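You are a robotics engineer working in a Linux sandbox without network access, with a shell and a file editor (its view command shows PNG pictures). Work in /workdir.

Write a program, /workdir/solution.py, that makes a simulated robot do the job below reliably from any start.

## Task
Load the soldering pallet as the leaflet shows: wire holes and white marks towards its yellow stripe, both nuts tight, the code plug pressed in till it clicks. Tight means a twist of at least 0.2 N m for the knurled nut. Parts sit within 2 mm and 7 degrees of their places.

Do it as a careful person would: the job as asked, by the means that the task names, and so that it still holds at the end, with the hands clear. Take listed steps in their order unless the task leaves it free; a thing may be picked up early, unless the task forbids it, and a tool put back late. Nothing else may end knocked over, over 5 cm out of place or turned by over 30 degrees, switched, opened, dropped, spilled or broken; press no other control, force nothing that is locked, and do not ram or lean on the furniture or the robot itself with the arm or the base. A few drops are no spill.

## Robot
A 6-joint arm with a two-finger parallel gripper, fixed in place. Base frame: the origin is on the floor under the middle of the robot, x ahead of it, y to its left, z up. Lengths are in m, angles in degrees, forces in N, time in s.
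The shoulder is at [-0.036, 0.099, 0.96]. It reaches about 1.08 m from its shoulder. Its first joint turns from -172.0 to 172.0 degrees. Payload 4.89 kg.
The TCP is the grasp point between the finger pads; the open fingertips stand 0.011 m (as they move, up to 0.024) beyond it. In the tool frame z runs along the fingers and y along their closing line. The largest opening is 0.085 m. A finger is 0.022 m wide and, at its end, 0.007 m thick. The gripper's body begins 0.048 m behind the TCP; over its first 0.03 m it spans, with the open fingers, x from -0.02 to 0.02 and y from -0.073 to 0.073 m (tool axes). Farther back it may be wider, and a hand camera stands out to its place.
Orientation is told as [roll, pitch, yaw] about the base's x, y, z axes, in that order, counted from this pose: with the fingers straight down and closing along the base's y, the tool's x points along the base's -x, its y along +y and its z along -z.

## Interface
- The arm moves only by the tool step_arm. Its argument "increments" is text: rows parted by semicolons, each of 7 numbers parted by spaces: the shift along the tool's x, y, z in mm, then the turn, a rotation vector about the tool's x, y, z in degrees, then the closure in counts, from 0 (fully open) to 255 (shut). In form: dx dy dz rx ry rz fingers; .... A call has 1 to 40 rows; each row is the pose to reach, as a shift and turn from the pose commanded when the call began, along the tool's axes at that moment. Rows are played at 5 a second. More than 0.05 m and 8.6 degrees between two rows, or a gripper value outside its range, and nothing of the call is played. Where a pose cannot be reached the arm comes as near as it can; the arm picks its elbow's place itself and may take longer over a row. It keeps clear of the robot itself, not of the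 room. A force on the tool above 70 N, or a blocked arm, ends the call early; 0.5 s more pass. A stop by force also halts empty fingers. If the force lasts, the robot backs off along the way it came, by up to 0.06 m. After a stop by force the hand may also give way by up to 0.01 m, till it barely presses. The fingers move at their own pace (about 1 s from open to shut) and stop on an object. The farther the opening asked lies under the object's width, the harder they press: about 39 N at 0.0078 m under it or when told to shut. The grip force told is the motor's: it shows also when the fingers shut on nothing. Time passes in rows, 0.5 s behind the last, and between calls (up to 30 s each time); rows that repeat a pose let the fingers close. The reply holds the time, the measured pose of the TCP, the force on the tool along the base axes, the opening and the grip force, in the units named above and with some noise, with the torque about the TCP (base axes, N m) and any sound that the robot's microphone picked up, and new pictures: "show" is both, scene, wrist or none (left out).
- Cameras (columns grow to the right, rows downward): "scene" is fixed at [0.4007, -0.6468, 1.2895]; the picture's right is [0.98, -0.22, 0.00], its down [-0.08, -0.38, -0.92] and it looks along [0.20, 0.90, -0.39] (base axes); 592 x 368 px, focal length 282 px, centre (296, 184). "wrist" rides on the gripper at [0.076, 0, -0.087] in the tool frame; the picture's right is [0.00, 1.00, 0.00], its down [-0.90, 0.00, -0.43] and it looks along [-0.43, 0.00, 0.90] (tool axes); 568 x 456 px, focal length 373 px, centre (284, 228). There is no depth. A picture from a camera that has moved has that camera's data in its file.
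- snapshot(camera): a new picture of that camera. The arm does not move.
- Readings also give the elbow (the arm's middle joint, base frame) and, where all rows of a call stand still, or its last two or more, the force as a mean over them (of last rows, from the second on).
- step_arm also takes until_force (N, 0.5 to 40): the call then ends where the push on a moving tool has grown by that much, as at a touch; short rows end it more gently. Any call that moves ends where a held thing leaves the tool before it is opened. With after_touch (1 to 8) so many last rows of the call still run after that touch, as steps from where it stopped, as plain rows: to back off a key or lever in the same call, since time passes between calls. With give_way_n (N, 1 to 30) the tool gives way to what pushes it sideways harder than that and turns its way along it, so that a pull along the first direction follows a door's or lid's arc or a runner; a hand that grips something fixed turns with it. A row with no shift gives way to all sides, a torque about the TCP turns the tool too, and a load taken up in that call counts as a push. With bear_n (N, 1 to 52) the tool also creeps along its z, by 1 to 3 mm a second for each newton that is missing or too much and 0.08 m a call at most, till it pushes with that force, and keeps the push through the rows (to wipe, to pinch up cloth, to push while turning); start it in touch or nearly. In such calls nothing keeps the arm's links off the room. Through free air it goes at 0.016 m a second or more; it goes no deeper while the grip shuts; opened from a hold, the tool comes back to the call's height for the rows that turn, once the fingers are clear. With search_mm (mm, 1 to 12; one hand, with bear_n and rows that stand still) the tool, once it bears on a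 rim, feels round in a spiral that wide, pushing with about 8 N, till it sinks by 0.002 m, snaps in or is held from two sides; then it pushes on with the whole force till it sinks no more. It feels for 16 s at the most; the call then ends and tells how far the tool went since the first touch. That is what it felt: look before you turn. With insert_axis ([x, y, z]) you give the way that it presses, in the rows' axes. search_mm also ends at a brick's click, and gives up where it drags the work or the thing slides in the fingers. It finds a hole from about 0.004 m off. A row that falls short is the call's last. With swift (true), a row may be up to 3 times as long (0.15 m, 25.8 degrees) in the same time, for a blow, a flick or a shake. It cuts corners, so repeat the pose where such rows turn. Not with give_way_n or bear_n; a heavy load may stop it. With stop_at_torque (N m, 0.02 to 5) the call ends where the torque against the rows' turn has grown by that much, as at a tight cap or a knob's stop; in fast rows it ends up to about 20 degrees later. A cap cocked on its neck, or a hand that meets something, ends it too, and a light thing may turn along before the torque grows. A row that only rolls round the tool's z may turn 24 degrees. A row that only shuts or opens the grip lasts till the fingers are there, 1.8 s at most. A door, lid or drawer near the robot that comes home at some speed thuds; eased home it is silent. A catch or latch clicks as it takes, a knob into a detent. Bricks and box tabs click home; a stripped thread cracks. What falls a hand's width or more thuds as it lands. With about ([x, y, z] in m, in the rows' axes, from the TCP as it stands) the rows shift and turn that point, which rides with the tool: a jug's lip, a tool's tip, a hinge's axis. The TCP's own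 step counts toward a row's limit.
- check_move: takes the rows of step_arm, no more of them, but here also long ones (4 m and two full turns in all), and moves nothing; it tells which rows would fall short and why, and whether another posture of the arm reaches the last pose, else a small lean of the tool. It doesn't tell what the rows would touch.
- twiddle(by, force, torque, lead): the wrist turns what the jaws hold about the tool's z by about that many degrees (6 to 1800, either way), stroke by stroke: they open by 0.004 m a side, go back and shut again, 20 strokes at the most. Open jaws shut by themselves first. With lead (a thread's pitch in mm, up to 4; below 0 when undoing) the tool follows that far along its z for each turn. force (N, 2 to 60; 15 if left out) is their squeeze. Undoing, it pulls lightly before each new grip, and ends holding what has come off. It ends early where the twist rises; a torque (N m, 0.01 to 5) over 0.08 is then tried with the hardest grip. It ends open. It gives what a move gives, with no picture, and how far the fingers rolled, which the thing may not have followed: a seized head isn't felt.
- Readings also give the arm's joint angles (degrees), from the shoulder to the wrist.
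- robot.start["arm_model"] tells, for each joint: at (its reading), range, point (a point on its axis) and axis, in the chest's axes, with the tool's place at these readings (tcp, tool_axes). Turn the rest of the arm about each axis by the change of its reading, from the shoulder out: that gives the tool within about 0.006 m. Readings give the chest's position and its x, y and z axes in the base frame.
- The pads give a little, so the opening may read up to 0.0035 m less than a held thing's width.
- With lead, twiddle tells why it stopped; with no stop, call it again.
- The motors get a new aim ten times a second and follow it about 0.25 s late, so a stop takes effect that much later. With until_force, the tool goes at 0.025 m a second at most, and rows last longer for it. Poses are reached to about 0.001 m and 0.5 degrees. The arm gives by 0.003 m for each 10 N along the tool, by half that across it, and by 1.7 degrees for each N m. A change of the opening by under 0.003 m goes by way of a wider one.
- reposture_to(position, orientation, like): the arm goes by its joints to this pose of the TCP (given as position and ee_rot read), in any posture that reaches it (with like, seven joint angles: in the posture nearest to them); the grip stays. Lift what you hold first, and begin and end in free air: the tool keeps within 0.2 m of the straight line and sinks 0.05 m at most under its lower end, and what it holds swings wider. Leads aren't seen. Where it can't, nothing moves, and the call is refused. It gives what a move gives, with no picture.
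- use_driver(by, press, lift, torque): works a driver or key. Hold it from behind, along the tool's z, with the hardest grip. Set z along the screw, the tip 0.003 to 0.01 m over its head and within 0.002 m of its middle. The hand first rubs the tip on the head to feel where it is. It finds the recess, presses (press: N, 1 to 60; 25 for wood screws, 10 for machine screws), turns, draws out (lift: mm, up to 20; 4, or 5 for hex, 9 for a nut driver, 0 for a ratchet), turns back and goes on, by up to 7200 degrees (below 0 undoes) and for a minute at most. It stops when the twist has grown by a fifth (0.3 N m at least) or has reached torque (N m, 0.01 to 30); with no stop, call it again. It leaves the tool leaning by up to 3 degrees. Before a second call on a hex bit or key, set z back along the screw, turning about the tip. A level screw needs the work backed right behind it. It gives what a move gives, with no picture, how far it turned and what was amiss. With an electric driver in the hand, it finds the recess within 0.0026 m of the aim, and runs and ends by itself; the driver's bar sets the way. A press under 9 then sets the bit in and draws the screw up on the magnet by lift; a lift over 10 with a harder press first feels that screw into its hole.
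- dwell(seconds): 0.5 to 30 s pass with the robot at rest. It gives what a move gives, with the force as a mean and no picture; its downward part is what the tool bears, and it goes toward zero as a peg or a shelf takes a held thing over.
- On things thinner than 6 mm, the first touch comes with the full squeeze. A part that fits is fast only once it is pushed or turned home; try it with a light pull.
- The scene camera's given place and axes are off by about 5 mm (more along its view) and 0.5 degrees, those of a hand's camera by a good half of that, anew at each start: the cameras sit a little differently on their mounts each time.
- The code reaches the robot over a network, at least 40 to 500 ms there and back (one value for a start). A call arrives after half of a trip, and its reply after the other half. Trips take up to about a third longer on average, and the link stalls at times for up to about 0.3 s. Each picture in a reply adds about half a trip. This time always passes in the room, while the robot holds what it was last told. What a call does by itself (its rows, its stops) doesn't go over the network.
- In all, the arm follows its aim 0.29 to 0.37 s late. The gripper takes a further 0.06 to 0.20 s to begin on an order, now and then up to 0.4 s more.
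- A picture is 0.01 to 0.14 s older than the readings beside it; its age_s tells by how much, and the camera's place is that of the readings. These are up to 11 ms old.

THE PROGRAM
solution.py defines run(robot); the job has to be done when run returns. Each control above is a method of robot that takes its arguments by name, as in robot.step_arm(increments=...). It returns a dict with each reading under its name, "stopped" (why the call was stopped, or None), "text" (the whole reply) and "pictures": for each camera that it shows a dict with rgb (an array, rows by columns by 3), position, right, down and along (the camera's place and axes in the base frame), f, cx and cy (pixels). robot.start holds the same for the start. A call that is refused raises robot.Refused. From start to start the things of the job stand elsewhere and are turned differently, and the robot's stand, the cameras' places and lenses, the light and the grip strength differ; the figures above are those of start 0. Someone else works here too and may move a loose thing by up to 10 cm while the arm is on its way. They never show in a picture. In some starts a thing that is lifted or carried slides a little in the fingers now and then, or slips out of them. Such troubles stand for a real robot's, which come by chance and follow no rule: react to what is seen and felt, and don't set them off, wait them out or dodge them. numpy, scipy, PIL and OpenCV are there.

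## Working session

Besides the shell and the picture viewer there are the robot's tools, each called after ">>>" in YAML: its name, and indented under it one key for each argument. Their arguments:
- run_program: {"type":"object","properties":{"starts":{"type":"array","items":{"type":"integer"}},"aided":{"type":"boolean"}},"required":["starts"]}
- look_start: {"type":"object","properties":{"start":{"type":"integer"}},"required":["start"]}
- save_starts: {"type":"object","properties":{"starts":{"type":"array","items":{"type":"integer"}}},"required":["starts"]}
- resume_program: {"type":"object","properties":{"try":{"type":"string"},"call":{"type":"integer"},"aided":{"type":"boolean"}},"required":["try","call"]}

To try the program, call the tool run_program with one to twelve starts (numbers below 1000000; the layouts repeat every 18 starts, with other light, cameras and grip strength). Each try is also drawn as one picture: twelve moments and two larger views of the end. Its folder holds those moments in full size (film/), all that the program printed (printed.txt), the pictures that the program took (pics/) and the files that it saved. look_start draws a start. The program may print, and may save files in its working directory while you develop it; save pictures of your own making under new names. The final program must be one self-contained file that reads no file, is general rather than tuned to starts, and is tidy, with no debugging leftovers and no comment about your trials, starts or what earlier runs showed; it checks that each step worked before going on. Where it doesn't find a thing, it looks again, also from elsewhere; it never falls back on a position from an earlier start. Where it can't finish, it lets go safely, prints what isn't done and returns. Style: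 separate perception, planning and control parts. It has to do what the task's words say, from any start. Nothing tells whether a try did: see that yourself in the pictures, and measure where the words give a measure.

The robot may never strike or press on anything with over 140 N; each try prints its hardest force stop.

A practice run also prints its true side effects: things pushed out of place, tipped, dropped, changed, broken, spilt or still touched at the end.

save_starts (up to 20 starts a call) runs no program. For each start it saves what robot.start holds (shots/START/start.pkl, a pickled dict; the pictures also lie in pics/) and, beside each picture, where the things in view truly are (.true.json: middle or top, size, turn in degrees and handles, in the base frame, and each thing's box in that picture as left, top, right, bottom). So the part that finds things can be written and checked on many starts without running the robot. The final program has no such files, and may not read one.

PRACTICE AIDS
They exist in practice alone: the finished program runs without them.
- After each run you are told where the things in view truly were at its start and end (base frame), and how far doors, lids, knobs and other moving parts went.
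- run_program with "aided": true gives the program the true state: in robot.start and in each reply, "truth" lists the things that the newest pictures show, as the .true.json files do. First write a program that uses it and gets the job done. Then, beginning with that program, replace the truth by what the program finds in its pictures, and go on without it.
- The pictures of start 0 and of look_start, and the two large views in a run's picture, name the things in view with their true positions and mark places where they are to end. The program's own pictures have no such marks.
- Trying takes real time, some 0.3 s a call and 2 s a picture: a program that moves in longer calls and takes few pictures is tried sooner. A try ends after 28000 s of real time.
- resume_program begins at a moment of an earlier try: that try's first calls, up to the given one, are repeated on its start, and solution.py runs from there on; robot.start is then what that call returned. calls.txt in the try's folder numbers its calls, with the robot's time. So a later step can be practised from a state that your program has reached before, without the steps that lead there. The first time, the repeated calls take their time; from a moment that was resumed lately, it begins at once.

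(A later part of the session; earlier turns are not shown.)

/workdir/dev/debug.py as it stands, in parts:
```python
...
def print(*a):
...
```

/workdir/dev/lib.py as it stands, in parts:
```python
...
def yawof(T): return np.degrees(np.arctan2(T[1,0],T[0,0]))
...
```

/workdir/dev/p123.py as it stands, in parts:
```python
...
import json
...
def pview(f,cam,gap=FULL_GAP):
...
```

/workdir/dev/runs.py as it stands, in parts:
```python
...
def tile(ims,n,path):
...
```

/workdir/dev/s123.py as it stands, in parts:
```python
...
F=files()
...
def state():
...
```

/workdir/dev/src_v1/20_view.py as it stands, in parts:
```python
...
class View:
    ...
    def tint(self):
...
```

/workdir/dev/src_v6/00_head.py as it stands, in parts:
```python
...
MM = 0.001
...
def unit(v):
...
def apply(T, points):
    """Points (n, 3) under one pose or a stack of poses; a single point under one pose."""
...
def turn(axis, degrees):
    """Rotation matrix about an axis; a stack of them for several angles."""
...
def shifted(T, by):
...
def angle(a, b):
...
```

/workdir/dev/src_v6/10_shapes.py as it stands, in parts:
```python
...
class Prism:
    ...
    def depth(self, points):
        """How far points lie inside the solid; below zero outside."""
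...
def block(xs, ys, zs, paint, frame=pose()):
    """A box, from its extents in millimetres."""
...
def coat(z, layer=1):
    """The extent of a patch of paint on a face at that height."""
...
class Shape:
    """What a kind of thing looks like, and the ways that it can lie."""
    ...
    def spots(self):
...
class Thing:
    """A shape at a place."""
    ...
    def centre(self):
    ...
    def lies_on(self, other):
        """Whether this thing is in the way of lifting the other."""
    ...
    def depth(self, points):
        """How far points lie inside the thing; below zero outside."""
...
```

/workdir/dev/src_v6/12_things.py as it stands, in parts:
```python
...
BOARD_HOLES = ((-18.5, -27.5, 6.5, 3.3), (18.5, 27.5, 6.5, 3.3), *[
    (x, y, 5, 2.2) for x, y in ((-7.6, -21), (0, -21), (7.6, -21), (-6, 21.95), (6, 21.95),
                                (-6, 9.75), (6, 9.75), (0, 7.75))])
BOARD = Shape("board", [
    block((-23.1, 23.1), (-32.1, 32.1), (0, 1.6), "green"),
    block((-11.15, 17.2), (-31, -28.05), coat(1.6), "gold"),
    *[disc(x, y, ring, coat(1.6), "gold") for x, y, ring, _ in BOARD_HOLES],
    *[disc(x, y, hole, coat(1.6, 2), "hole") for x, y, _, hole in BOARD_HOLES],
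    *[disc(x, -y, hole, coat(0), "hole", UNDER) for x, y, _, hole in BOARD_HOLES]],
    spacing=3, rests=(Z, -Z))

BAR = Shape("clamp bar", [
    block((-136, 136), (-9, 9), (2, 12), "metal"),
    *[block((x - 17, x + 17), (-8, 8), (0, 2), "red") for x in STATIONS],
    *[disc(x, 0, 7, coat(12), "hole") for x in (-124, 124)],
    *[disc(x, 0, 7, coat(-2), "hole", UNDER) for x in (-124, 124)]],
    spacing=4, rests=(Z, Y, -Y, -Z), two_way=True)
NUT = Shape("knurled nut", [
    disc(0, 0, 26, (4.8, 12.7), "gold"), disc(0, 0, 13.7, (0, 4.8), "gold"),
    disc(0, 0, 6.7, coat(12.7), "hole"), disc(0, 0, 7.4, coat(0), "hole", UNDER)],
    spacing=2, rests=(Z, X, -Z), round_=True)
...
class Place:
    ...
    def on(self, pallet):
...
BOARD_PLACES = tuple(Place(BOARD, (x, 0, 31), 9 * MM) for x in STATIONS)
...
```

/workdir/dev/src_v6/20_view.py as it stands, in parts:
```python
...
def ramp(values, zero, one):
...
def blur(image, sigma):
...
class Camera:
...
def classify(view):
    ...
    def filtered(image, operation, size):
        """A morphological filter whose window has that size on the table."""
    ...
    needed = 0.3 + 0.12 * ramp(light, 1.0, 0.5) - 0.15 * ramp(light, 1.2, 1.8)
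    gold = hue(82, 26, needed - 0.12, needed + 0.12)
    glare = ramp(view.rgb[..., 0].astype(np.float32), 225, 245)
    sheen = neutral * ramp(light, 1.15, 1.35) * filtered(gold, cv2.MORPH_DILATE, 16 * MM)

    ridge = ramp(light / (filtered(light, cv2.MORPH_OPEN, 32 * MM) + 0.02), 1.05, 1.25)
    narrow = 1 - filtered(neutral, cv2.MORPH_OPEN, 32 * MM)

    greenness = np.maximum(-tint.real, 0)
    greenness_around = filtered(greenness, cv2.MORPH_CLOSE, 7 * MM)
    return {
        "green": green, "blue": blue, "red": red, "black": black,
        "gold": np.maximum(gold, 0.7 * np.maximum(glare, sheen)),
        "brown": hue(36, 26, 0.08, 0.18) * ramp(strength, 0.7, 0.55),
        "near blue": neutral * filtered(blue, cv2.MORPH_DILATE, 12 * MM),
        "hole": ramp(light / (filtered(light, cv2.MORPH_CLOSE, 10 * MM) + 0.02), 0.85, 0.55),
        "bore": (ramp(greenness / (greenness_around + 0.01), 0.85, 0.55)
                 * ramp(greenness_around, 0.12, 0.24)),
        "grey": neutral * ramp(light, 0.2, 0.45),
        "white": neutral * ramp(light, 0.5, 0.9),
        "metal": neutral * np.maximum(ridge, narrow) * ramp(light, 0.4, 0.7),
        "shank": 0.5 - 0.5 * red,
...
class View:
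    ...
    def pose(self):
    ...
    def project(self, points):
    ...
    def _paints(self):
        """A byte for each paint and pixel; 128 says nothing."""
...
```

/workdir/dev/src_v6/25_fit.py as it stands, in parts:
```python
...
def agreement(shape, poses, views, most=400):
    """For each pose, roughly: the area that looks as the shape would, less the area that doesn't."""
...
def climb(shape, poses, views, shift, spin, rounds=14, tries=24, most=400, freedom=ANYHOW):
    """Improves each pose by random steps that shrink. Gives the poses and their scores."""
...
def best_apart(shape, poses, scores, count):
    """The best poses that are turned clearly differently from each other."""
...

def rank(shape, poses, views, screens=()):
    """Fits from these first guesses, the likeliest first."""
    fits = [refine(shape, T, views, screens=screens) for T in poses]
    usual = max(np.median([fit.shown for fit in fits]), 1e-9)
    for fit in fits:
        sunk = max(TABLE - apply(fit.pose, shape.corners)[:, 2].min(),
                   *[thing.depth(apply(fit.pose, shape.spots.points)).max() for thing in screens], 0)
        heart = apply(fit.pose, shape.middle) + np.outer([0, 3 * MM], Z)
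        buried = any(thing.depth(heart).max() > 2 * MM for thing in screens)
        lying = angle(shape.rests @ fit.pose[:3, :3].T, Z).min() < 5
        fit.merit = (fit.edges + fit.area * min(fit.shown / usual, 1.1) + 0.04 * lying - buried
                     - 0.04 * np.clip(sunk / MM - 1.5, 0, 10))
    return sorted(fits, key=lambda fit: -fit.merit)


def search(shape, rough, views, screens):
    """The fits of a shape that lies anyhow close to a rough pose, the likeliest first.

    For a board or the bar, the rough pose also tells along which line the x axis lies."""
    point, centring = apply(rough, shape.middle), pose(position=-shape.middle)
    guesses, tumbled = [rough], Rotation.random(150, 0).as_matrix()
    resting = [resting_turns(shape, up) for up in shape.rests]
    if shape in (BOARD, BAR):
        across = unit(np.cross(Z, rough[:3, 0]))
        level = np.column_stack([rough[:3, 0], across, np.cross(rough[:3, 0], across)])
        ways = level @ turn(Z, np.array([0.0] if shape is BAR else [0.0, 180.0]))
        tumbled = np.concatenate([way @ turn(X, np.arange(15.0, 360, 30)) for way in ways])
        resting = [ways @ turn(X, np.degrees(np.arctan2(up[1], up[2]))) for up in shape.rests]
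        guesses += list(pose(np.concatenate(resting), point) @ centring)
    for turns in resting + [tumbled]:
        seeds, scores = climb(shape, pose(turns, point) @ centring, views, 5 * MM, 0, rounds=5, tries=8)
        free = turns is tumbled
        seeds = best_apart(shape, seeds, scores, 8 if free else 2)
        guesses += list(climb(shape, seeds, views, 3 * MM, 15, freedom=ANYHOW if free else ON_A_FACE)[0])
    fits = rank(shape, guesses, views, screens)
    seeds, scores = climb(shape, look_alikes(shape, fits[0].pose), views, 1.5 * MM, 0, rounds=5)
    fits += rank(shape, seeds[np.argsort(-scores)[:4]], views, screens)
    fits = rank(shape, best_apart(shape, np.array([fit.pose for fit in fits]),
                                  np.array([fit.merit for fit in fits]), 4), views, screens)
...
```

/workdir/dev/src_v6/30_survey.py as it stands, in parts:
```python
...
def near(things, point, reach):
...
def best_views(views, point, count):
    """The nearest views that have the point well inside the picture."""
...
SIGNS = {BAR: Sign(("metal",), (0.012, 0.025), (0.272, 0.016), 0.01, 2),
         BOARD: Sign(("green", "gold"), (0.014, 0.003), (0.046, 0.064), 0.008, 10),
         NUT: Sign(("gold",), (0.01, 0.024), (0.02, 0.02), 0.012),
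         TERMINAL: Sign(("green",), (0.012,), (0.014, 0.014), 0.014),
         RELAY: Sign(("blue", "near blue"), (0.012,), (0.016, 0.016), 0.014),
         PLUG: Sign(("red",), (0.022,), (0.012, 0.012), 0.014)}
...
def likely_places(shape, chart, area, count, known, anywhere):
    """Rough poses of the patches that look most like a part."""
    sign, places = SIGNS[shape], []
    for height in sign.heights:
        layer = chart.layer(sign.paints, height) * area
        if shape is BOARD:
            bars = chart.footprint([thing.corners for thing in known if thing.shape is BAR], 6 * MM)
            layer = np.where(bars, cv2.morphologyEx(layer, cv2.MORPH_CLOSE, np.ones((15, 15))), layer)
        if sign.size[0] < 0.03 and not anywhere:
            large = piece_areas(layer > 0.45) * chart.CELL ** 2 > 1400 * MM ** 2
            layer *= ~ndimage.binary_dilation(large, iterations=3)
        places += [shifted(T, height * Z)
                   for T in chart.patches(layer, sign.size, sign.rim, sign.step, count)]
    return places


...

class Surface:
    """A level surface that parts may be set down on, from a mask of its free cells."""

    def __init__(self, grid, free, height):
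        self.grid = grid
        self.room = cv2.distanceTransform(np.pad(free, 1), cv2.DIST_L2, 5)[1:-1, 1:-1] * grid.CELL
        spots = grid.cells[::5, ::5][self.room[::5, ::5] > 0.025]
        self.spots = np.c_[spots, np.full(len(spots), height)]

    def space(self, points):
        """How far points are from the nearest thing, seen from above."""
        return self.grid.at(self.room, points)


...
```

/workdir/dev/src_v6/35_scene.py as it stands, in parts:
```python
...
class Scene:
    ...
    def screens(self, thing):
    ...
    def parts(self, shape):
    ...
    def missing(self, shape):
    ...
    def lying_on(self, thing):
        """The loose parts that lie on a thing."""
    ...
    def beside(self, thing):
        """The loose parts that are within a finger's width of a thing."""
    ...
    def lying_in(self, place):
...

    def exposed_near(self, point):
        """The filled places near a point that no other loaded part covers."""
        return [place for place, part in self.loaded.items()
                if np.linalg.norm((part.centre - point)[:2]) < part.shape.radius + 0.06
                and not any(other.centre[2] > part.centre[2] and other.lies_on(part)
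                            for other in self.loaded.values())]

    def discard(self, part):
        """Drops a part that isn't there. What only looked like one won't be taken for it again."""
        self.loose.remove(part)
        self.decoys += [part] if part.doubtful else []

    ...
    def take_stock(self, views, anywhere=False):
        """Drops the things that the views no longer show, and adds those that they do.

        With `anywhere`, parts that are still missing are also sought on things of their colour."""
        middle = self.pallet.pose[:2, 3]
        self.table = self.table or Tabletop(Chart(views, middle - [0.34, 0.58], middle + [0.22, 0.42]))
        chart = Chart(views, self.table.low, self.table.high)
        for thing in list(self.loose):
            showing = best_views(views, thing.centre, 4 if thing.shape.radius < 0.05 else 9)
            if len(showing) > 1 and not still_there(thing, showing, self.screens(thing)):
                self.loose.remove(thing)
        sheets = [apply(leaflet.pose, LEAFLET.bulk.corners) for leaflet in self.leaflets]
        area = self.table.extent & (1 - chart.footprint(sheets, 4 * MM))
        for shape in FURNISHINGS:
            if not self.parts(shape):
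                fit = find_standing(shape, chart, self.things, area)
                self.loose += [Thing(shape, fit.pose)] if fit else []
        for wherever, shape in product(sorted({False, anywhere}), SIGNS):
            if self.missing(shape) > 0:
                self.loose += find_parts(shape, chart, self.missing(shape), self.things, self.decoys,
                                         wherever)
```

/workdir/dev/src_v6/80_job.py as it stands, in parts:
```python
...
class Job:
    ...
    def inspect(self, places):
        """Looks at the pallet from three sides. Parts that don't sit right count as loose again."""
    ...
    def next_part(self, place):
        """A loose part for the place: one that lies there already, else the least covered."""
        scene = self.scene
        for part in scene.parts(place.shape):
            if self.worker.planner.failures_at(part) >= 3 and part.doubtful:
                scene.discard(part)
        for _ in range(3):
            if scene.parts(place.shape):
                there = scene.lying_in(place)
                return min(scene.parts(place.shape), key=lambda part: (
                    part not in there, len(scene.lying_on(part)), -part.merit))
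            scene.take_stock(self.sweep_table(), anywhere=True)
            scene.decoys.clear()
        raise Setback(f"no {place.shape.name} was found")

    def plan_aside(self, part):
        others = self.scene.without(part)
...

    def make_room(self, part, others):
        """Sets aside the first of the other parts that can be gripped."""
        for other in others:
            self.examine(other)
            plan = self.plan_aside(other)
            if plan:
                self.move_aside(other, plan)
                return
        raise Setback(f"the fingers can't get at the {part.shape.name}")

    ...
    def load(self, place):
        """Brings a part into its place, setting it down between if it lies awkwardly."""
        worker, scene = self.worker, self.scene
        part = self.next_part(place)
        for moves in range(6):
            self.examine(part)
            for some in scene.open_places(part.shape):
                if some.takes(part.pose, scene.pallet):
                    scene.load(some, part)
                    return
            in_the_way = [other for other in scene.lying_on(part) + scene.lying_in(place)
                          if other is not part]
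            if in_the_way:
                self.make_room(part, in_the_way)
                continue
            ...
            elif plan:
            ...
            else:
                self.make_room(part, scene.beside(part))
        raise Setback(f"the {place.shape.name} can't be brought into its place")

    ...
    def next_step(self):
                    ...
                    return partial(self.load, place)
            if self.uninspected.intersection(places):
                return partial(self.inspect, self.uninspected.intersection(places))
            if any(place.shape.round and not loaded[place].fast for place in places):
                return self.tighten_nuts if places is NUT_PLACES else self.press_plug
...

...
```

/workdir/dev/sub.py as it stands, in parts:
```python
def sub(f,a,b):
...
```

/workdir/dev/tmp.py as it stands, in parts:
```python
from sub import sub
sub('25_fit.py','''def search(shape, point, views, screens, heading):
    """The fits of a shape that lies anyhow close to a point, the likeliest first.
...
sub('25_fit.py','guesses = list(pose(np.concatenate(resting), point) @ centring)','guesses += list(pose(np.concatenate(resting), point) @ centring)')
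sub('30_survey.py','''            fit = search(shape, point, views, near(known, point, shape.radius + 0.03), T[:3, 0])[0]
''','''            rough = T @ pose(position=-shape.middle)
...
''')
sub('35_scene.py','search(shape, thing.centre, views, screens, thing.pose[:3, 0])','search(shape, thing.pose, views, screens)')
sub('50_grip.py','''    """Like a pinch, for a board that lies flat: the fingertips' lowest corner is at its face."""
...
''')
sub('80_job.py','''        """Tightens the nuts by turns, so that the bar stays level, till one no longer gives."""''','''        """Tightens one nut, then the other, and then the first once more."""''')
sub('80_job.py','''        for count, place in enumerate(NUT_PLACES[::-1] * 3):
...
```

View /tmp/a.png

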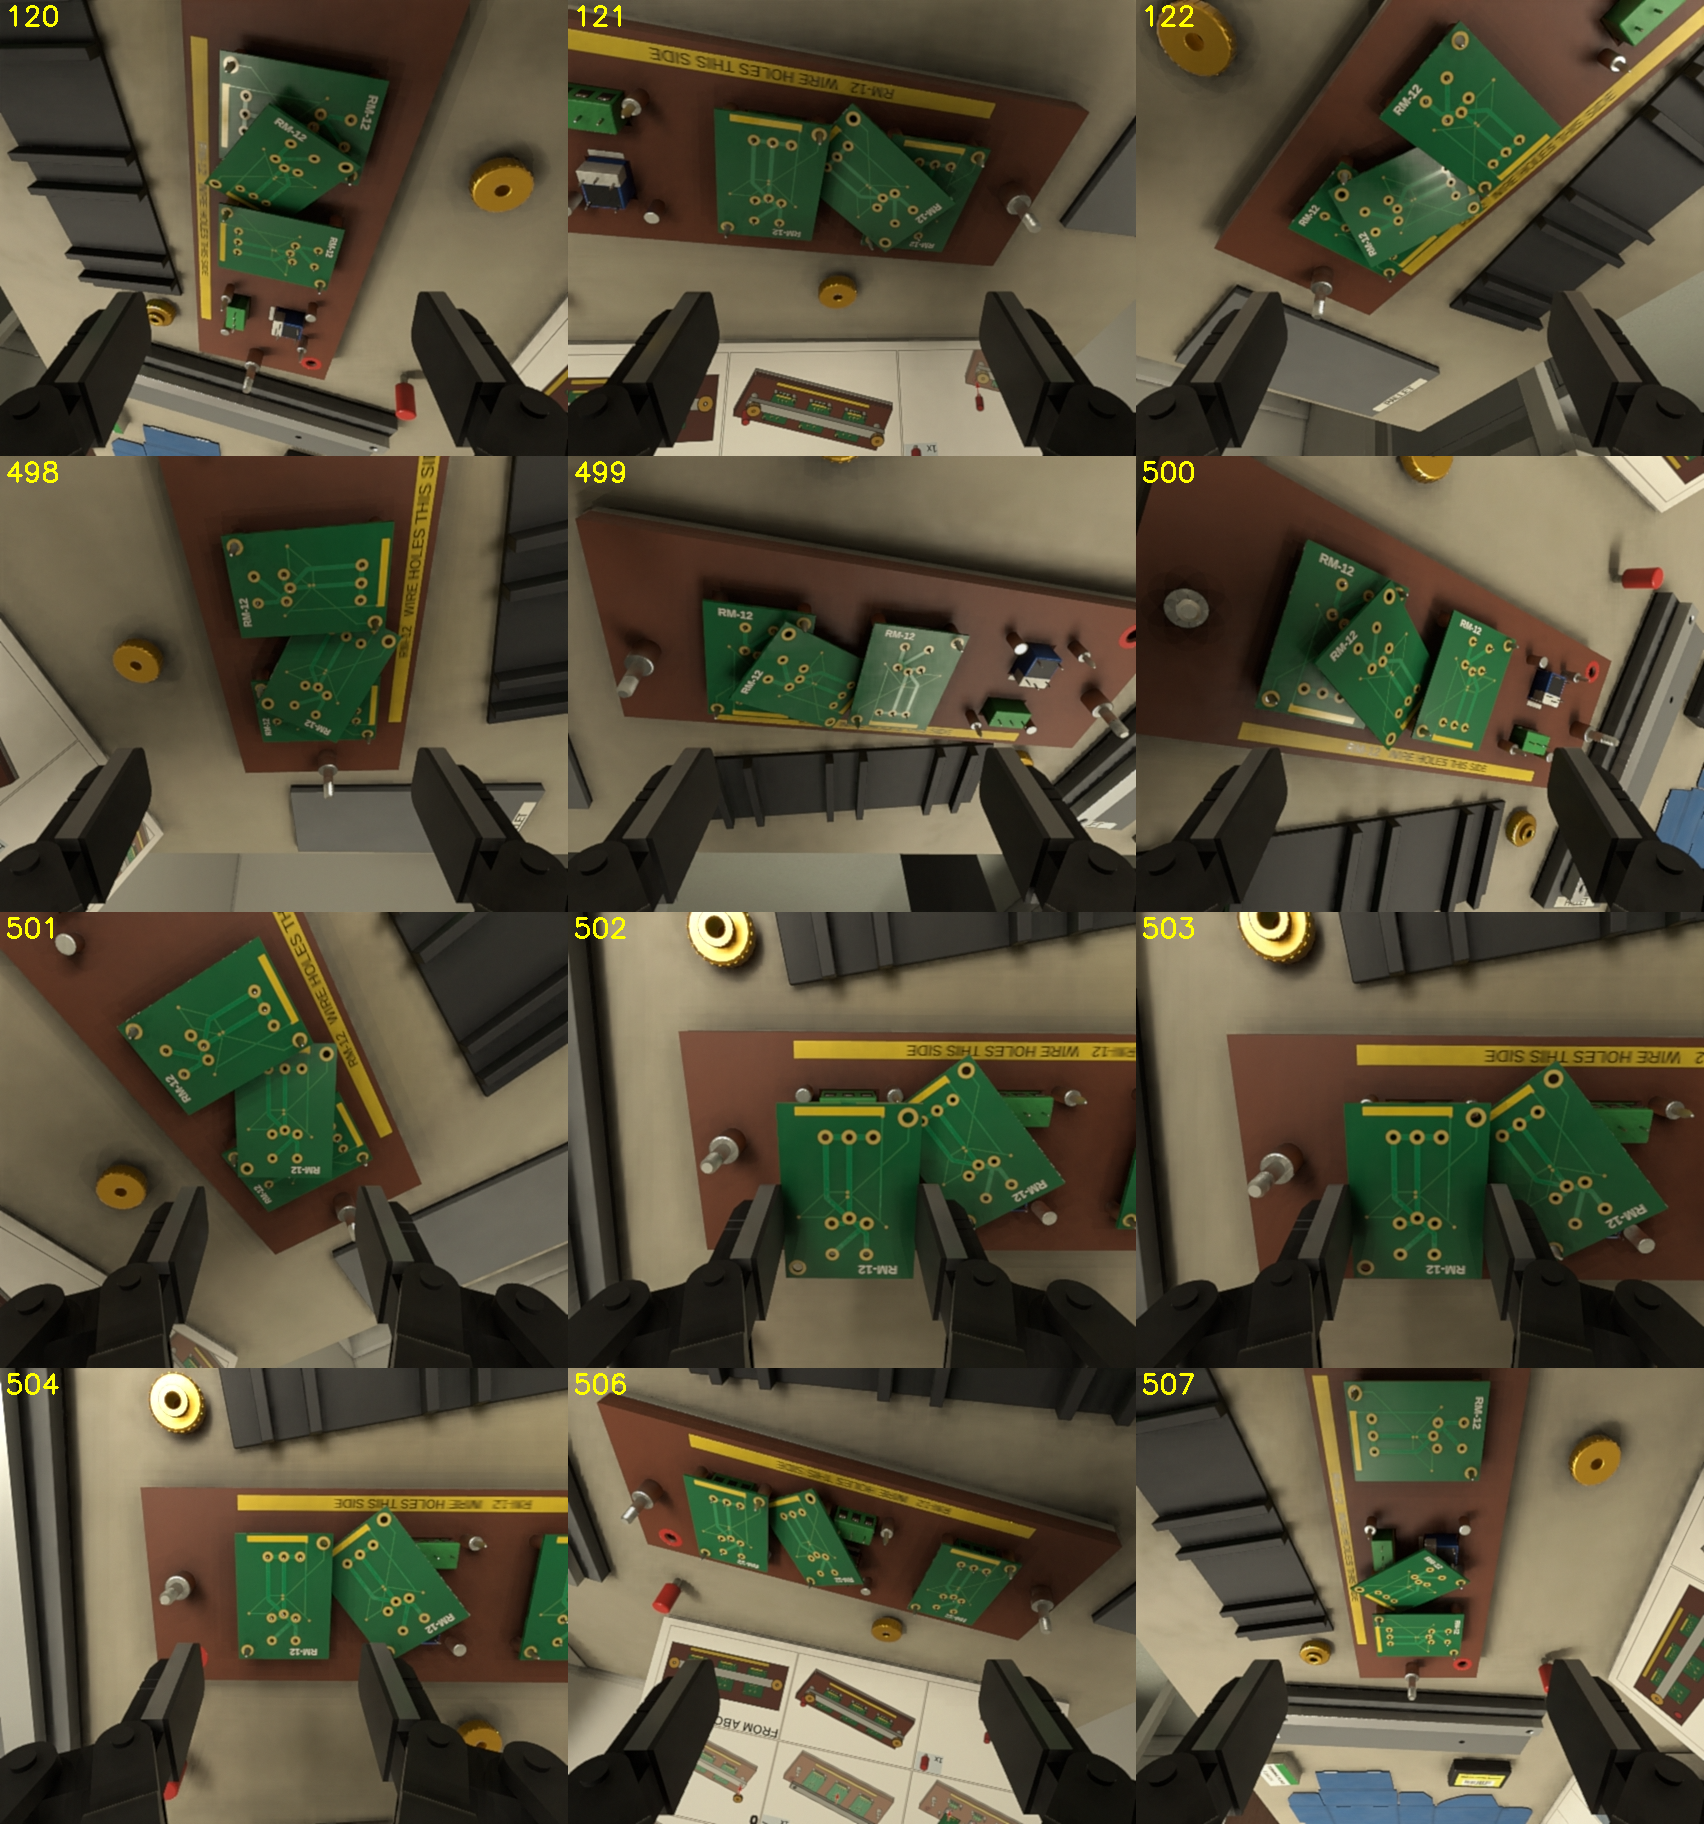

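```bash
cd /workdir/dev; export OMP_NUM_THREADS=1 OPENBLAS_NUM_THREADS=1; cat > t_marks0.py <<'E'
from s123 import *
sc,cam=state()
def show(sc,idx,anyw):
    old=list(sc.loose); t0=time.process_time(); sc.take_stock([pview(F[i],cam) for i in idx],anywhere=anyw)
    print(idx[0],anyw,[(t.shape.name,mm(t.centre),'%.2f'%t.merit,'yaw %.0f tilt %.0f'%(yawof(t.pose),angle(t.pose[:3,2],Z))) for t in sc.loose if t not in old and t.shape is BOARD],'%.1fs'%(time.process_time()-t0))
def st(n):
    sc,_=state(); sc.loose.append(Thing(NUT,pose(position=[.584,.21,.74]),1.5))
    if n>0: sc.loose=[t for t in sc.loose if t.shape is not BOARD]
    if n==1: p=BOARD_PLACES[1]; sc.loaded[p]=Thing(BOARD,p.on(sc.pallet),1.5)
    if n==2: p=BOARD_PLACES[2]; sc.loaded[p]=Thing(BOARD,p.on(sc.pallet),1.5)
    return sc
CASES=[(0,range(83,87)),(3,range(96,100)),(1,range(110,120)),(1,range(125,129)),(1,range(144,148)),(1,range(153,157)),(2,range(513,517)),(2,range(525,529))]
if __name__=='__main__':
    for n,idx in CASES: show(st(n),idx,False)
E
python3 t_marks0.py; python3 - <<'E'
import sys; sys.path.insert(0,'/workdir/dev')
from s123 import *
sc,cam=state(); ims=[]
for i in (85,120,121,122,126,507):
    v=pview(F[i],cam); c=np.round(v.project(np.array([.67,.36 if i<500 else .31,.775]))).astype(int)
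    for im in (v.rgb[...,::-1],np.dstack([v._paints['hole'],v._paints['green'],v._paints['gold']])):
        im=cv2.copyMakeBorder(np.ascontiguousarray(im),110,110,110,110,0)[c[1]:c[1]+220,c[0]:c[0]+220]; ims.append(cv2.resize(im,None,fx=2,fy=2))
tile(ims,4,'/tmp/a.png')
E
```

```text
83 False [('board', '(669.2 375.2 764.1)', '0.85', 'yaw 77 tilt 152')] 3.6s
96 False [('board', '(674.7 331.6 780.4)', '1.56', 'yaw -94 tilt 15')] 4.9s
110 False [('board', '(673.6 371.1 762.2)', '1.08', 'yaw -128 tilt 162')] 3.1s
125 False [] 3.3s
144 False [('board', '(674.0 371.2 762.8)', '1.20', 'yaw -127 tilt 163')] 2.9s
153 False [] 3.3s
513 False [('board', '(669.1 313.1 773.0)', '1.51', 'yaw -48 tilt 18')] 4.8s
525 False [('board', '(669.2 312.9 772.5)', '1.67', 'yaw -48 tilt 17')] 3.5s
```

View /tmp/a.png

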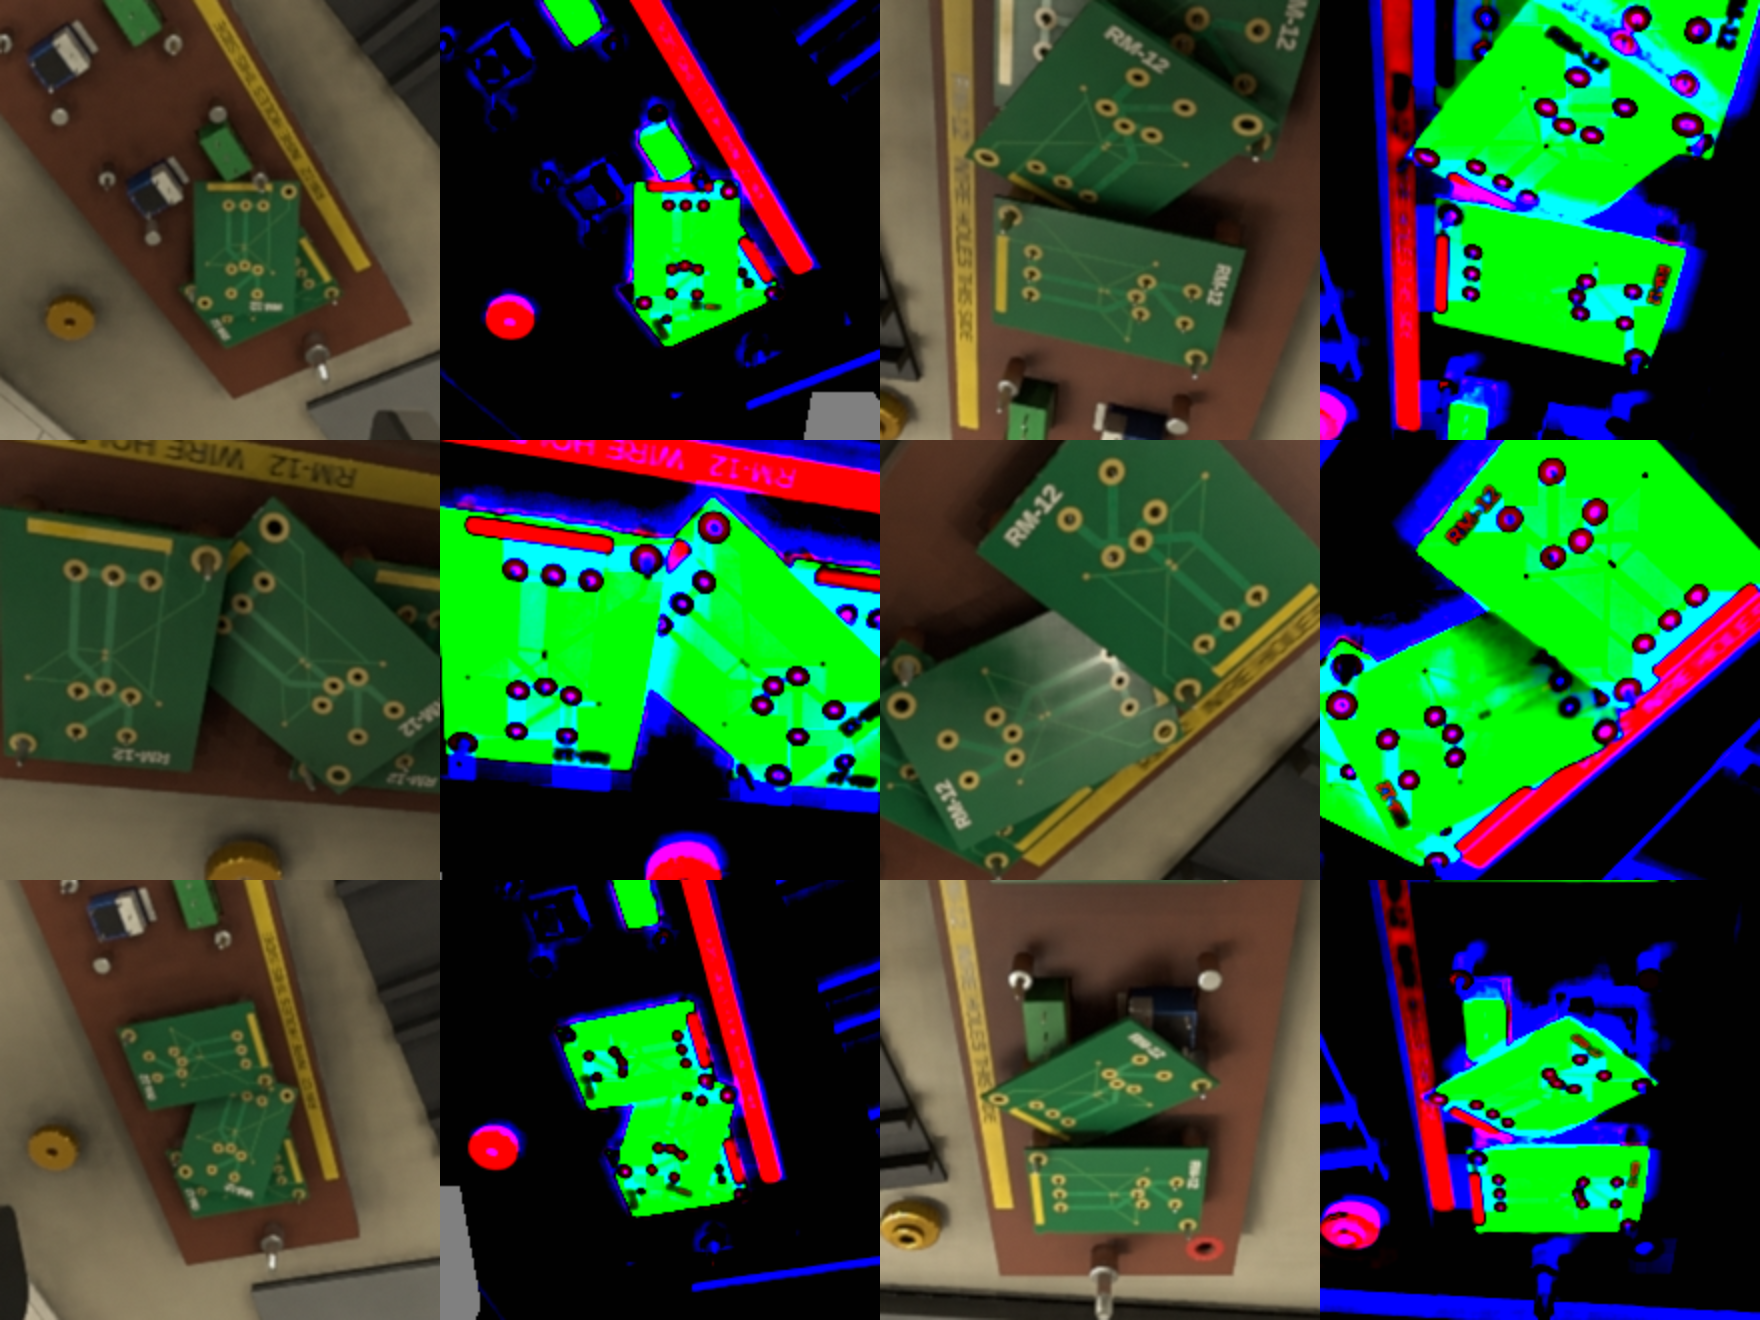

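```bash
cd /workdir/dev; export OMP_NUM_THREADS=1 OPENBLAS_NUM_THREADS=1; diff -r src src_v6 && echo clean; cat sub.py; python3 - <<'E'
import sys; sys.path.insert(0,'/workdir/dev')
from sub import sub
import inspect; print(inspect.getsource(sub))
E
```

```text
clean
def sub(f,a,b):
    f='/workdir/dev/src/'+f if '/' not in f else f
    s=open(f).read(); assert s.count(a)==1,(f,a,s.count(a)); open(f,'w').write(s.replace(a,b))
def sub(f,a,b):
    f='/workdir/dev/src/'+f if '/' not in f else f
    s=open(f).read(); assert s.count(a)==1,(f,a,s.count(a)); open(f,'w').write(s.replace(a,b))
```

```bash
cd /workdir/dev; export OMP_NUM_THREADS=1 OPENBLAS_NUM_THREADS=1; python3 - <<'E'
from sub import sub
sub('12_things.py','''    spacing=3, rests=(Z, -Z))
''','''    spacing=3, rests=(Z, -Z))

# A board drawn coarsely, so that its rings and its stripe weigh as much as its green.
MARKED_BOARD = Shape("board", [BOARD.bulk, *[
    block((x - 5.5, x + 5.5), (y - 5.5, y + 5.5), coat(1.6), "mark")
    for x, y, *_ in (*BOARD_HOLES, (-6, -29.5), (3, -29.5), (12, -29.5))]], spacing=12)
''')
sub('20_view.py','''    greenness = np.maximum(-tint.real, 0)
''','''    marks = np.maximum(filtered(green, cv2.MORPH_CLOSE, 9 * MM) - green,
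                       gold * filtered(green, cv2.MORPH_DILATE, 7 * MM))

    greenness = np.maximum(-tint.real, 0)
''')
sub('20_view.py','''        "brown":''','''        "mark": ramp(blur(marks, 1.5 * MM * view.f / max(reach, 0.1)), 0, 0.6),
        "brown":''')
sub('25_fit.py','''def search(shape, rough, views, screens):''','''def boards_by_marks(point, views, screens):
    """Poses of boards that lie face up about a point, leaving out those among the screens.

    Unlike its outline, a board's marks stand out also where it lies on another board."""
    steps = np.arange(-36, 37, 3) * MM
    places = point + np.array(list(product(steps, steps, [0])))
    turns = turn(Z, np.arange(0.0, 360, 6))
    level = pose(turns[:, None], places).reshape(-1, 4, 4)
    seeds = []
    for view in views:
        scores = np.concatenate([agreement(MARKED_BOARD, some, [view])
                                 for some in np.array_split(level, 8)])
        best = level[np.argsort(-scores)[:150]]
        best = best_apart(BOARD, best, -np.arange(150) - 999 * taken(BOARD, best, screens, 0.015), 4)
        ray = unit(view.eye - point)
        seeds += [shifted(best, rise * MM * ray) for rise in (-12, -4, 4, 12, 20, 28)]
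    seeds, scores = climb(MARKED_BOARD, np.concatenate(seeds), views, 3 * MM, 12, rounds=16)
    return best_apart(BOARD, seeds, scores - 999 * taken(BOARD, seeds, screens), 3)


def search(shape, rough, views, screens):''')
sub('25_fit.py','''def rank(shape, poses, views, screens=()):''','''def taken(shape, poses, things, within=5 * MM):
    """For each pose: whether one of the things is of that shape, and lies just so."""
    apart = [np.linalg.norm(apply(poses, shape.corners) - thing.corners, axis=-1).max(axis=-1)
             for thing in things if thing.shape is shape]
    return np.min([np.full(poses.shape[:-2], np.inf), *apart], axis=0) < within


def rank(shape, poses, views, screens=()):''')
E
cat > t_marks1.py <<'E'
from t_marks0 import *
print(len(MARKED_BOARD.spots.points),{p:(int((MARKED_BOARD.spots.paints==p).sum()),MARKED_BOARD.spots.areas[MARKED_BOARD.spots.paints==p].sum()*1e6) for p in set(MARKED_BOARD.spots.paints)})
for n,idx,pt in [(0,range(83,87),(.669,.375,.764)),(0,range(83,87),(.6745,.407,.772)),(0,range(87,90),(.669,.375,.764)),(1,range(120,123),(.674,.371,.762)),(1,range(139,142),(.674,.371,.762)),(1,range(125,129),(.6745,.407,.772)),(1,range(125,129),(.6745,.335,.772)),(1,range(144,148),(.674,.371,.754)),(1,range(153,157),(.6745,.407,.772)),(2,range(508,511),(.6745,.335,.772)),(2,range(513,517),(.6745,.407,.772)),(2,range(513,517),(.6745,.263,.772))]:
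    sc=st(n); vs=[pview(F[i],cam) for i in idx]; [v._paints for v in vs]; pt=np.array(pt); scr=near(sc.things,pt,.08); t0=time.process_time()
    P=boards_by_marks(pt,vs,scr); t1=time.process_time(); fs=rank(BOARD,P,vs,scr)
    print(idx[0],'%.1fs'%(t1-t0),' | '.join('%s y%.0f t%.0f e%.2f a%.2f m%.2f'%(mm(f.pose[:3,3]),yawof(f.pose),angle(f.pose[:3,2],Z),f.edges,f.area,f.merit) for f in fs))
E
python3 t_marks1.py
```

```text
62 {np.str_('green'): (49, np.float64(4950.641855323787)), np.str_('mark'): (13, np.float64(1573.0))}
83 0.4s (669.1 381.2 772.2) y-29 t17 e0.85 a0.72 m1.57 | (669.1 381.2 772.4) y151 t17 e0.58 a0.57 m1.15 | (674.4 407.2 771.5) y-90 t0 e0.56 a0.56 m1.10
83 0.5s (669.1 381.2 772.2) y-29 t17 e0.85 a0.72 m1.57 | (669.1 381.2 772.4) y151 t17 e0.57 a0.57 m1.14 | (674.3 407.2 771.6) y-90 t0 e0.56 a0.56 m1.10
87 0.3s (669.1 381.3 771.7) y-28 t17 e0.90 a0.75 m1.65 | (669.2 381.4 771.8) y152 t17 e0.59 a0.60 m1.19 | (673.8 403.4 774.9) y-93 t14 e0.33 a0.38 m0.67
120 0.2s (669.1 381.6 771.7) y-28 t17 e0.93 a0.73 m1.67 | (674.3 335.6 771.3) y-92 t2 e0.59 a0.72 m1.35 | (674.4 334.9 771.1) y90 t1 e0.49 a0.61 m1.12
139 0.3s (669.1 381.6 771.9) y-29 t17 e0.91 a0.79 m1.78 | (674.6 337.6 771.2) y-94 t4 e0.49 a0.46 m0.90 | (662.6 372.1 772.2) y135 t23 e0.32 a0.45 m0.63
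125 0.4s (669.1 381.8 772.0) y-29 t17 e0.85 a0.75 m1.61 | (668.5 381.1 774.6) y-30 t11 e0.69 a0.72 m1.41 | (663.2 372.0 769.6) y151 t15 e0.49 a0.53 m0.83
125 0.4s (674.3 335.3 771.7) y-90 t0 e0.83 a0.73 m1.61 | (674.3 335.3 772.0) y90 t1 e0.56 a0.58 m1.18 | (663.5 371.8 768.3) y145 t34 e0.40 a0.47 m0.61
144 0.5s (669.1 381.7 772.3) y-29 t16 e0.90 a0.74 m1.71 | (674.6 335.3 771.0) y-90 t2 e0.85 a0.70 m1.59 | (675.8 341.9 771.4) y-112 t31 e0.48 a0.48 m0.91
153 0.4s (669.1 381.5 772.3) y-29 t17 e0.86 a0.75 m1.62 | (668.8 381.1 773.8) y-29 t13 e0.71 a0.74 m1.45 | (664.5 371.9 768.3) y144 t30 e0.37 a0.47 m0.60
508 0.3s (669.1 313.1 771.3) y-48 t17 e0.92 a0.66 m1.62 | (672.4 312.3 764.1) y-55 t22 e0.30 a0.47 m0.50 | (661.8 304.8 769.0) y129 t9 e0.32 a0.25 m0.48
513 0.4s (674.3 407.5 771.4) y-90 t0 e0.87 a0.74 m1.65 | (674.4 407.6 771.7) y90 t1 e0.56 a0.59 m1.20 | (671.7 409.5 782.7) y-98 t27 e0.42 a0.49 m0.89
513 0.4s (674.8 263.1 771.6) y-90 t0 e0.78 a0.71 m1.53 | (674.7 263.3 772.1) y90 t1 e0.58 a0.57 m1.20 | (665.1 275.5 774.3) y-141 t12 e0.33 a0.44 m0.75
```

```bash
cd /workdir/dev; export OMP_NUM_THREADS=1 OPENBLAS_NUM_THREADS=1; python3 - <<'E'
from sub import sub
s=open('src/25_fit.py').read()
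a=s.index('def taken('); b=s.index('def rank(')
s=s[:a]+'''def taken(shape, T, things, within=6 * MM):
    """Whether one of the things is of that shape, and fills the same space as it would."""
    corners = apply(T, shape.corners)[:, None]
    return any(np.linalg.norm(corners - thing.corners, axis=-1).min(axis=1).max() < within
               for thing in things if thing.shape is shape)


'''+s[b:]
a=s.index('def boards_by_marks('); b=s.index('def search(')
s=s[:a]+'''def boards_by_marks(point, views, screens):
    """Likely poses of a board that lies face up near a point, and is none of the screens.

    Unlike its outline, a board's marks stand out also where it lies on another board."""
    def best_free(poses, scores, count):
        kept = []
        for T in poses[np.argsort(-scores)[:400]]:
            if len(kept) < count and not taken(BOARD, T, screens + kept, 9 * MM):
                kept.append(Thing(BOARD, T))
        return np.reshape([board.pose for board in kept], (-1, 4, 4))

    steps, seeds = np.arange(-36, 37, 3) * MM, []
    level = pose(turn(Z, np.arange(0.0, 360, 6))[:, None], point + list(product(steps, steps, [0])))
    for view in views:
        scores = np.concatenate([agreement(MARKED_BOARD, some, [view]) for some in level])
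        best = best_free(np.concatenate(level), scores, 4)
        seeds += [shifted(best, rise * MM * unit(view.eye - point)) for rise in range(-12, 29, 8)]
    return best_free(*climb(MARKED_BOARD, np.concatenate(seeds), views, 3 * MM, 12, rounds=16), 4)


'''+s[b:]
open('src/25_fit.py','w').write(s)
sub('25_fit.py','''        buried = any(thing.depth(heart).max() > 2 * MM for thing in screens)
''','''        buried = (any(thing.depth(heart).max() > 2 * MM for thing in screens)
                  or taken(shape, fit.pose, screens))
''')
sub('25_fit.py','''    for turns in resting + [tumbled]:
''','''    if shape is BOARD:
        guesses += list(boards_by_marks(point, views, screens))
    for turns in resting + [tumbled]:
''')
sub('30_survey.py','''class Surface:''','''def find_stacked(board, views, known):
    """A further board that plainly lies on a known one, or None."""
    views, screens = best_views(views, board.centre, 4), near(known, board.centre, 0.09)
    guesses = boards_by_marks(board.centre, views, screens) if views else []
    if not len(guesses):
        return None
    fit = rank(BOARD, guesses, views, screens)[0]
    found = Thing(BOARD, fit.pose, fit.merit)
    return None if found.doubtful else found


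class Surface:''')
sub('35_scene.py','''        for wherever, shape in product(sorted({False, anywhere}), SIGNS):
''','''        for board in [thing for thing in self.things if thing.shape is BOARD]:
            stacked = self.missing(BOARD) > 0 and find_stacked(board, views, self.things)
            self.loose += [stacked] if stacked else []
        for wherever, shape in product(sorted({False, anywhere}), SIGNS):
''')
sub('35_scene.py','''    def exposed_near(self, point):
        """The filled places near a point that no other loaded part covers."""
        return [place for place, part in self.loaded.items()
                if np.linalg.norm((part.centre - point)[:2]) < part.shape.radius + 0.06
                and not any(other.centre[2] > part.centre[2] and other.lies_on(part)
                            for other in self.loaded.values())]
''','''    def exposed_near(self, point):
        """The filled places near a point that no other loaded part covers."""
        return [place for place, part in self.loaded.items()
                if np.linalg.norm((part.centre - point)[:2]) < part.shape.radius + 0.06
                and not any(other.centre[2] > part.centre[2] and other.lies_on(part)
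                            for other in self.loaded.values())]

    def under_a_board(self, place):
        """Whether a board, loose or loaded, hides the part in a place."""
        return any(thing.shape is BOARD and thing.lies_on(self.loaded[place]) for thing in self.things)
''')
sub('80_job.py','''            if self.uninspected.intersection(places):
                return partial(self.inspect, self.uninspected.intersection(places))
''','''            due = [place for place in places
                   if place in self.uninspected and not self.scene.under_a_board(place)]
            if due:
                return partial(self.inspect, due)
''')
sub('80_job.py','''        """A loose part for the place: one that lies there already, else the least covered."""''',
'''        """A loose part for the place: one that lies there or on the pallet, else the least covered."""''')
sub('80_job.py','''            if scene.parts(place.shape):
                there = scene.lying_in(place)
                return min(scene.parts(place.shape), key=lambda part: (
                    part not in there, len(scene.lying_on(part)), -part.merit))
''','''            there = scene.lying_in(place)
            if scene.parts(place.shape):
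                return min(scene.parts(place.shape), key=lambda part: (
                    part not in there, not part.lies_on(scene.pallet), len(scene.lying_on(part)),
                    -part.merit))
            if there:
                self.make_room(place.shape, there)      # the part may be hidden under them
''')
sub('80_job.py','''    def make_room(self, part, others):
        """Sets aside the first of the other parts that can be gripped."""''','''    def make_room(self, shape, others):
        """Sets aside the first that can be gripped of the parts in the way of one of that shape."""''')
sub('80_job.py','''can't get at the {part.shape.name}")''','''can't get at the {shape.name}")''')
sub('80_job.py','self.make_room(part, in_the_way)','self.make_room(part.shape, in_the_way)')
sub('80_job.py','self.make_room(part, scene.beside(part))','self.make_room(part.shape, scene.beside(part))')
E
python3 t_marks1.py; python3 t_marks0.py
```

```text
62 {np.str_('mark'): (13, np.float64(1573.0)), np.str_('green'): (49, np.float64(4950.641855323787))}
83 0.4s (669.1 381.2 772.2) y-29 t17 e0.85 a0.72 m1.57 | (669.1 381.2 772.1) y-29 t17 e0.85 a0.72 m1.57 | (669.1 381.2 772.2) y-29 t17 e0.85 a0.72 m1.57 | (669.1 381.1 772.2) y-29 t17 e0.85 a0.72 m1.57
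83 0.4s (669.1 381.2 772.2) y-29 t17 e0.86 a0.72 m1.57 | (669.1 381.2 772.2) y-29 t17 e0.85 a0.72 m1.57 | (669.1 381.2 772.2) y-29 t17 e0.85 a0.72 m1.57 | (669.1 381.2 772.1) y-29 t17 e0.85 a0.72 m1.57
87 0.2s (669.1 381.3 771.7) y-28 t17 e0.89 a0.75 m1.65 | (670.1 381.4 770.7) y-26 t20 e0.61 a0.68 m1.28 | (669.9 380.2 769.1) y-32 t7 e0.54 a0.63 m1.08 | (669.7 379.1 774.9) y-30 t26 e0.48 a0.58 m1.05
120 0.2s (669.1 381.6 771.7) y-28 t17 e0.92 a0.73 m1.72 | (674.4 334.9 771.1) y-90 t0 e0.89 a0.80 m0.81 | (674.3 338.8 770.5) y-99 t8 e0.35 a0.46 m0.66 | (673.8 335.0 766.8) y-90 t9 e0.78 a0.37 m0.63
139 0.2s (669.1 381.6 771.9) y-29 t17 e0.91 a0.79 m1.70 | (669.4 380.7 773.2) y-28 t14 e0.66 a0.70 m1.36 | (667.1 382.4 775.0) y-35 t10 e0.45 a0.61 m1.10 | (671.5 379.9 771.0) y-22 t16 e0.44 a0.62 m1.04
125 0.3s (669.1 381.8 772.0) y-29 t17 e0.85 a0.75 m1.60 | (669.0 381.7 772.1) y-29 t17 e0.84 a0.75 m1.59 | (665.6 382.7 774.8) y-41 t17 e0.50 a0.60 m1.13 | (666.1 383.1 772.9) y-42 t16 e0.49 a0.60 m1.03
125 0.4s (674.3 335.3 771.7) y-90 t0 e0.84 a0.73 m0.61 | (674.3 335.3 771.7) y-90 t0 e0.83 a0.73 m0.61 | (674.3 335.3 771.7) y-90 t0 e0.83 a0.73 m0.61 | (674.2 335.5 772.5) y-91 t1 e0.68 a0.72 m0.43
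144 0.4s (669.1 381.7 772.3) y-29 t16 e0.90 a0.74 m1.60 | (674.5 335.2 771.4) y-90 t1 e0.84 a0.72 m0.64 | (674.5 335.2 771.4) y-90 t0 e0.84 a0.72 m0.64 | (674.7 335.3 770.5) y-90 t2 e0.77 a0.70 m0.03
153 0.4s (669.1 381.5 772.3) y-29 t17 e0.86 a0.75 m1.61 | (669.1 381.5 772.3) y-29 t17 e0.86 a0.75 m1.61 | (669.1 381.5 772.3) y-29 t17 e0.85 a0.75 m1.60 | (668.1 384.3 768.9) y-38 t25 e0.53 a0.67 m1.00
508 0.3s (669.1 313.1 771.3) y-48 t17 e0.92 a0.66 m1.59 | (669.3 313.1 770.9) y-48 t18 e0.77 a0.66 m1.43 | (671.2 311.1 770.7) y-42 t14 e0.46 a0.50 m0.95 | (667.8 316.4 770.8) y-60 t9 e0.40 a0.44 m0.86
513 0.4s (674.3 407.5 771.4) y-90 t0 e0.87 a0.74 m0.65 | (674.3 407.5 771.4) y-90 t0 e0.87 a0.74 m0.65 | (674.3 407.5 771.4) y-90 t0 e0.86 a0.74 m0.64 | (674.3 407.5 771.4) y-90 t0 e0.86 a0.74 m0.64
513 0.5s (674.7 263.2 771.8) y-90 t0 e0.77 a0.71 m0.53 | (674.7 263.1 771.6) y-90 t0 e0.77 a0.71 m0.53 | (674.8 263.1 771.5) y-90 t0 e0.77 a0.71 m0.52 | (675.8 262.1 765.8) y-90 t15 e0.55 a0.48 m0.46
83 False [('board', '(669.1 380.9 772.9)', '1.57', 'yaw -29 tilt 17')] 1.9s
96 False [('board', '(669.0 380.9 772.9)', '1.50', 'yaw -28 tilt 17'), ('board', '(674.7 331.6 780.5)', '1.56', 'yaw -94 tilt 15')] 5.3s
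110 False [('board', '(669.0 381.3 772.8)', '1.56', 'yaw -29 tilt 16')] 1.8s
125 False [('board', '(669.0 381.5 772.7)', '1.60', 'yaw -29 tilt 17')] 1.2s
144 False [('board', '(669.1 381.4 773.1)', '1.63', 'yaw -29 tilt 16')] 1.1s
153 False [('board', '(669.1 381.3 773.1)', '1.61', 'yaw -29 tilt 17')] 1.1s
513 False [('board', '(669.1 313.1 773.1)', '1.51', 'yaw -48 tilt 18')] 9.3s
525 False [('board', '(669.2 312.9 772.5)', '1.67', 'yaw -48 tilt 17')] 6.6s
```

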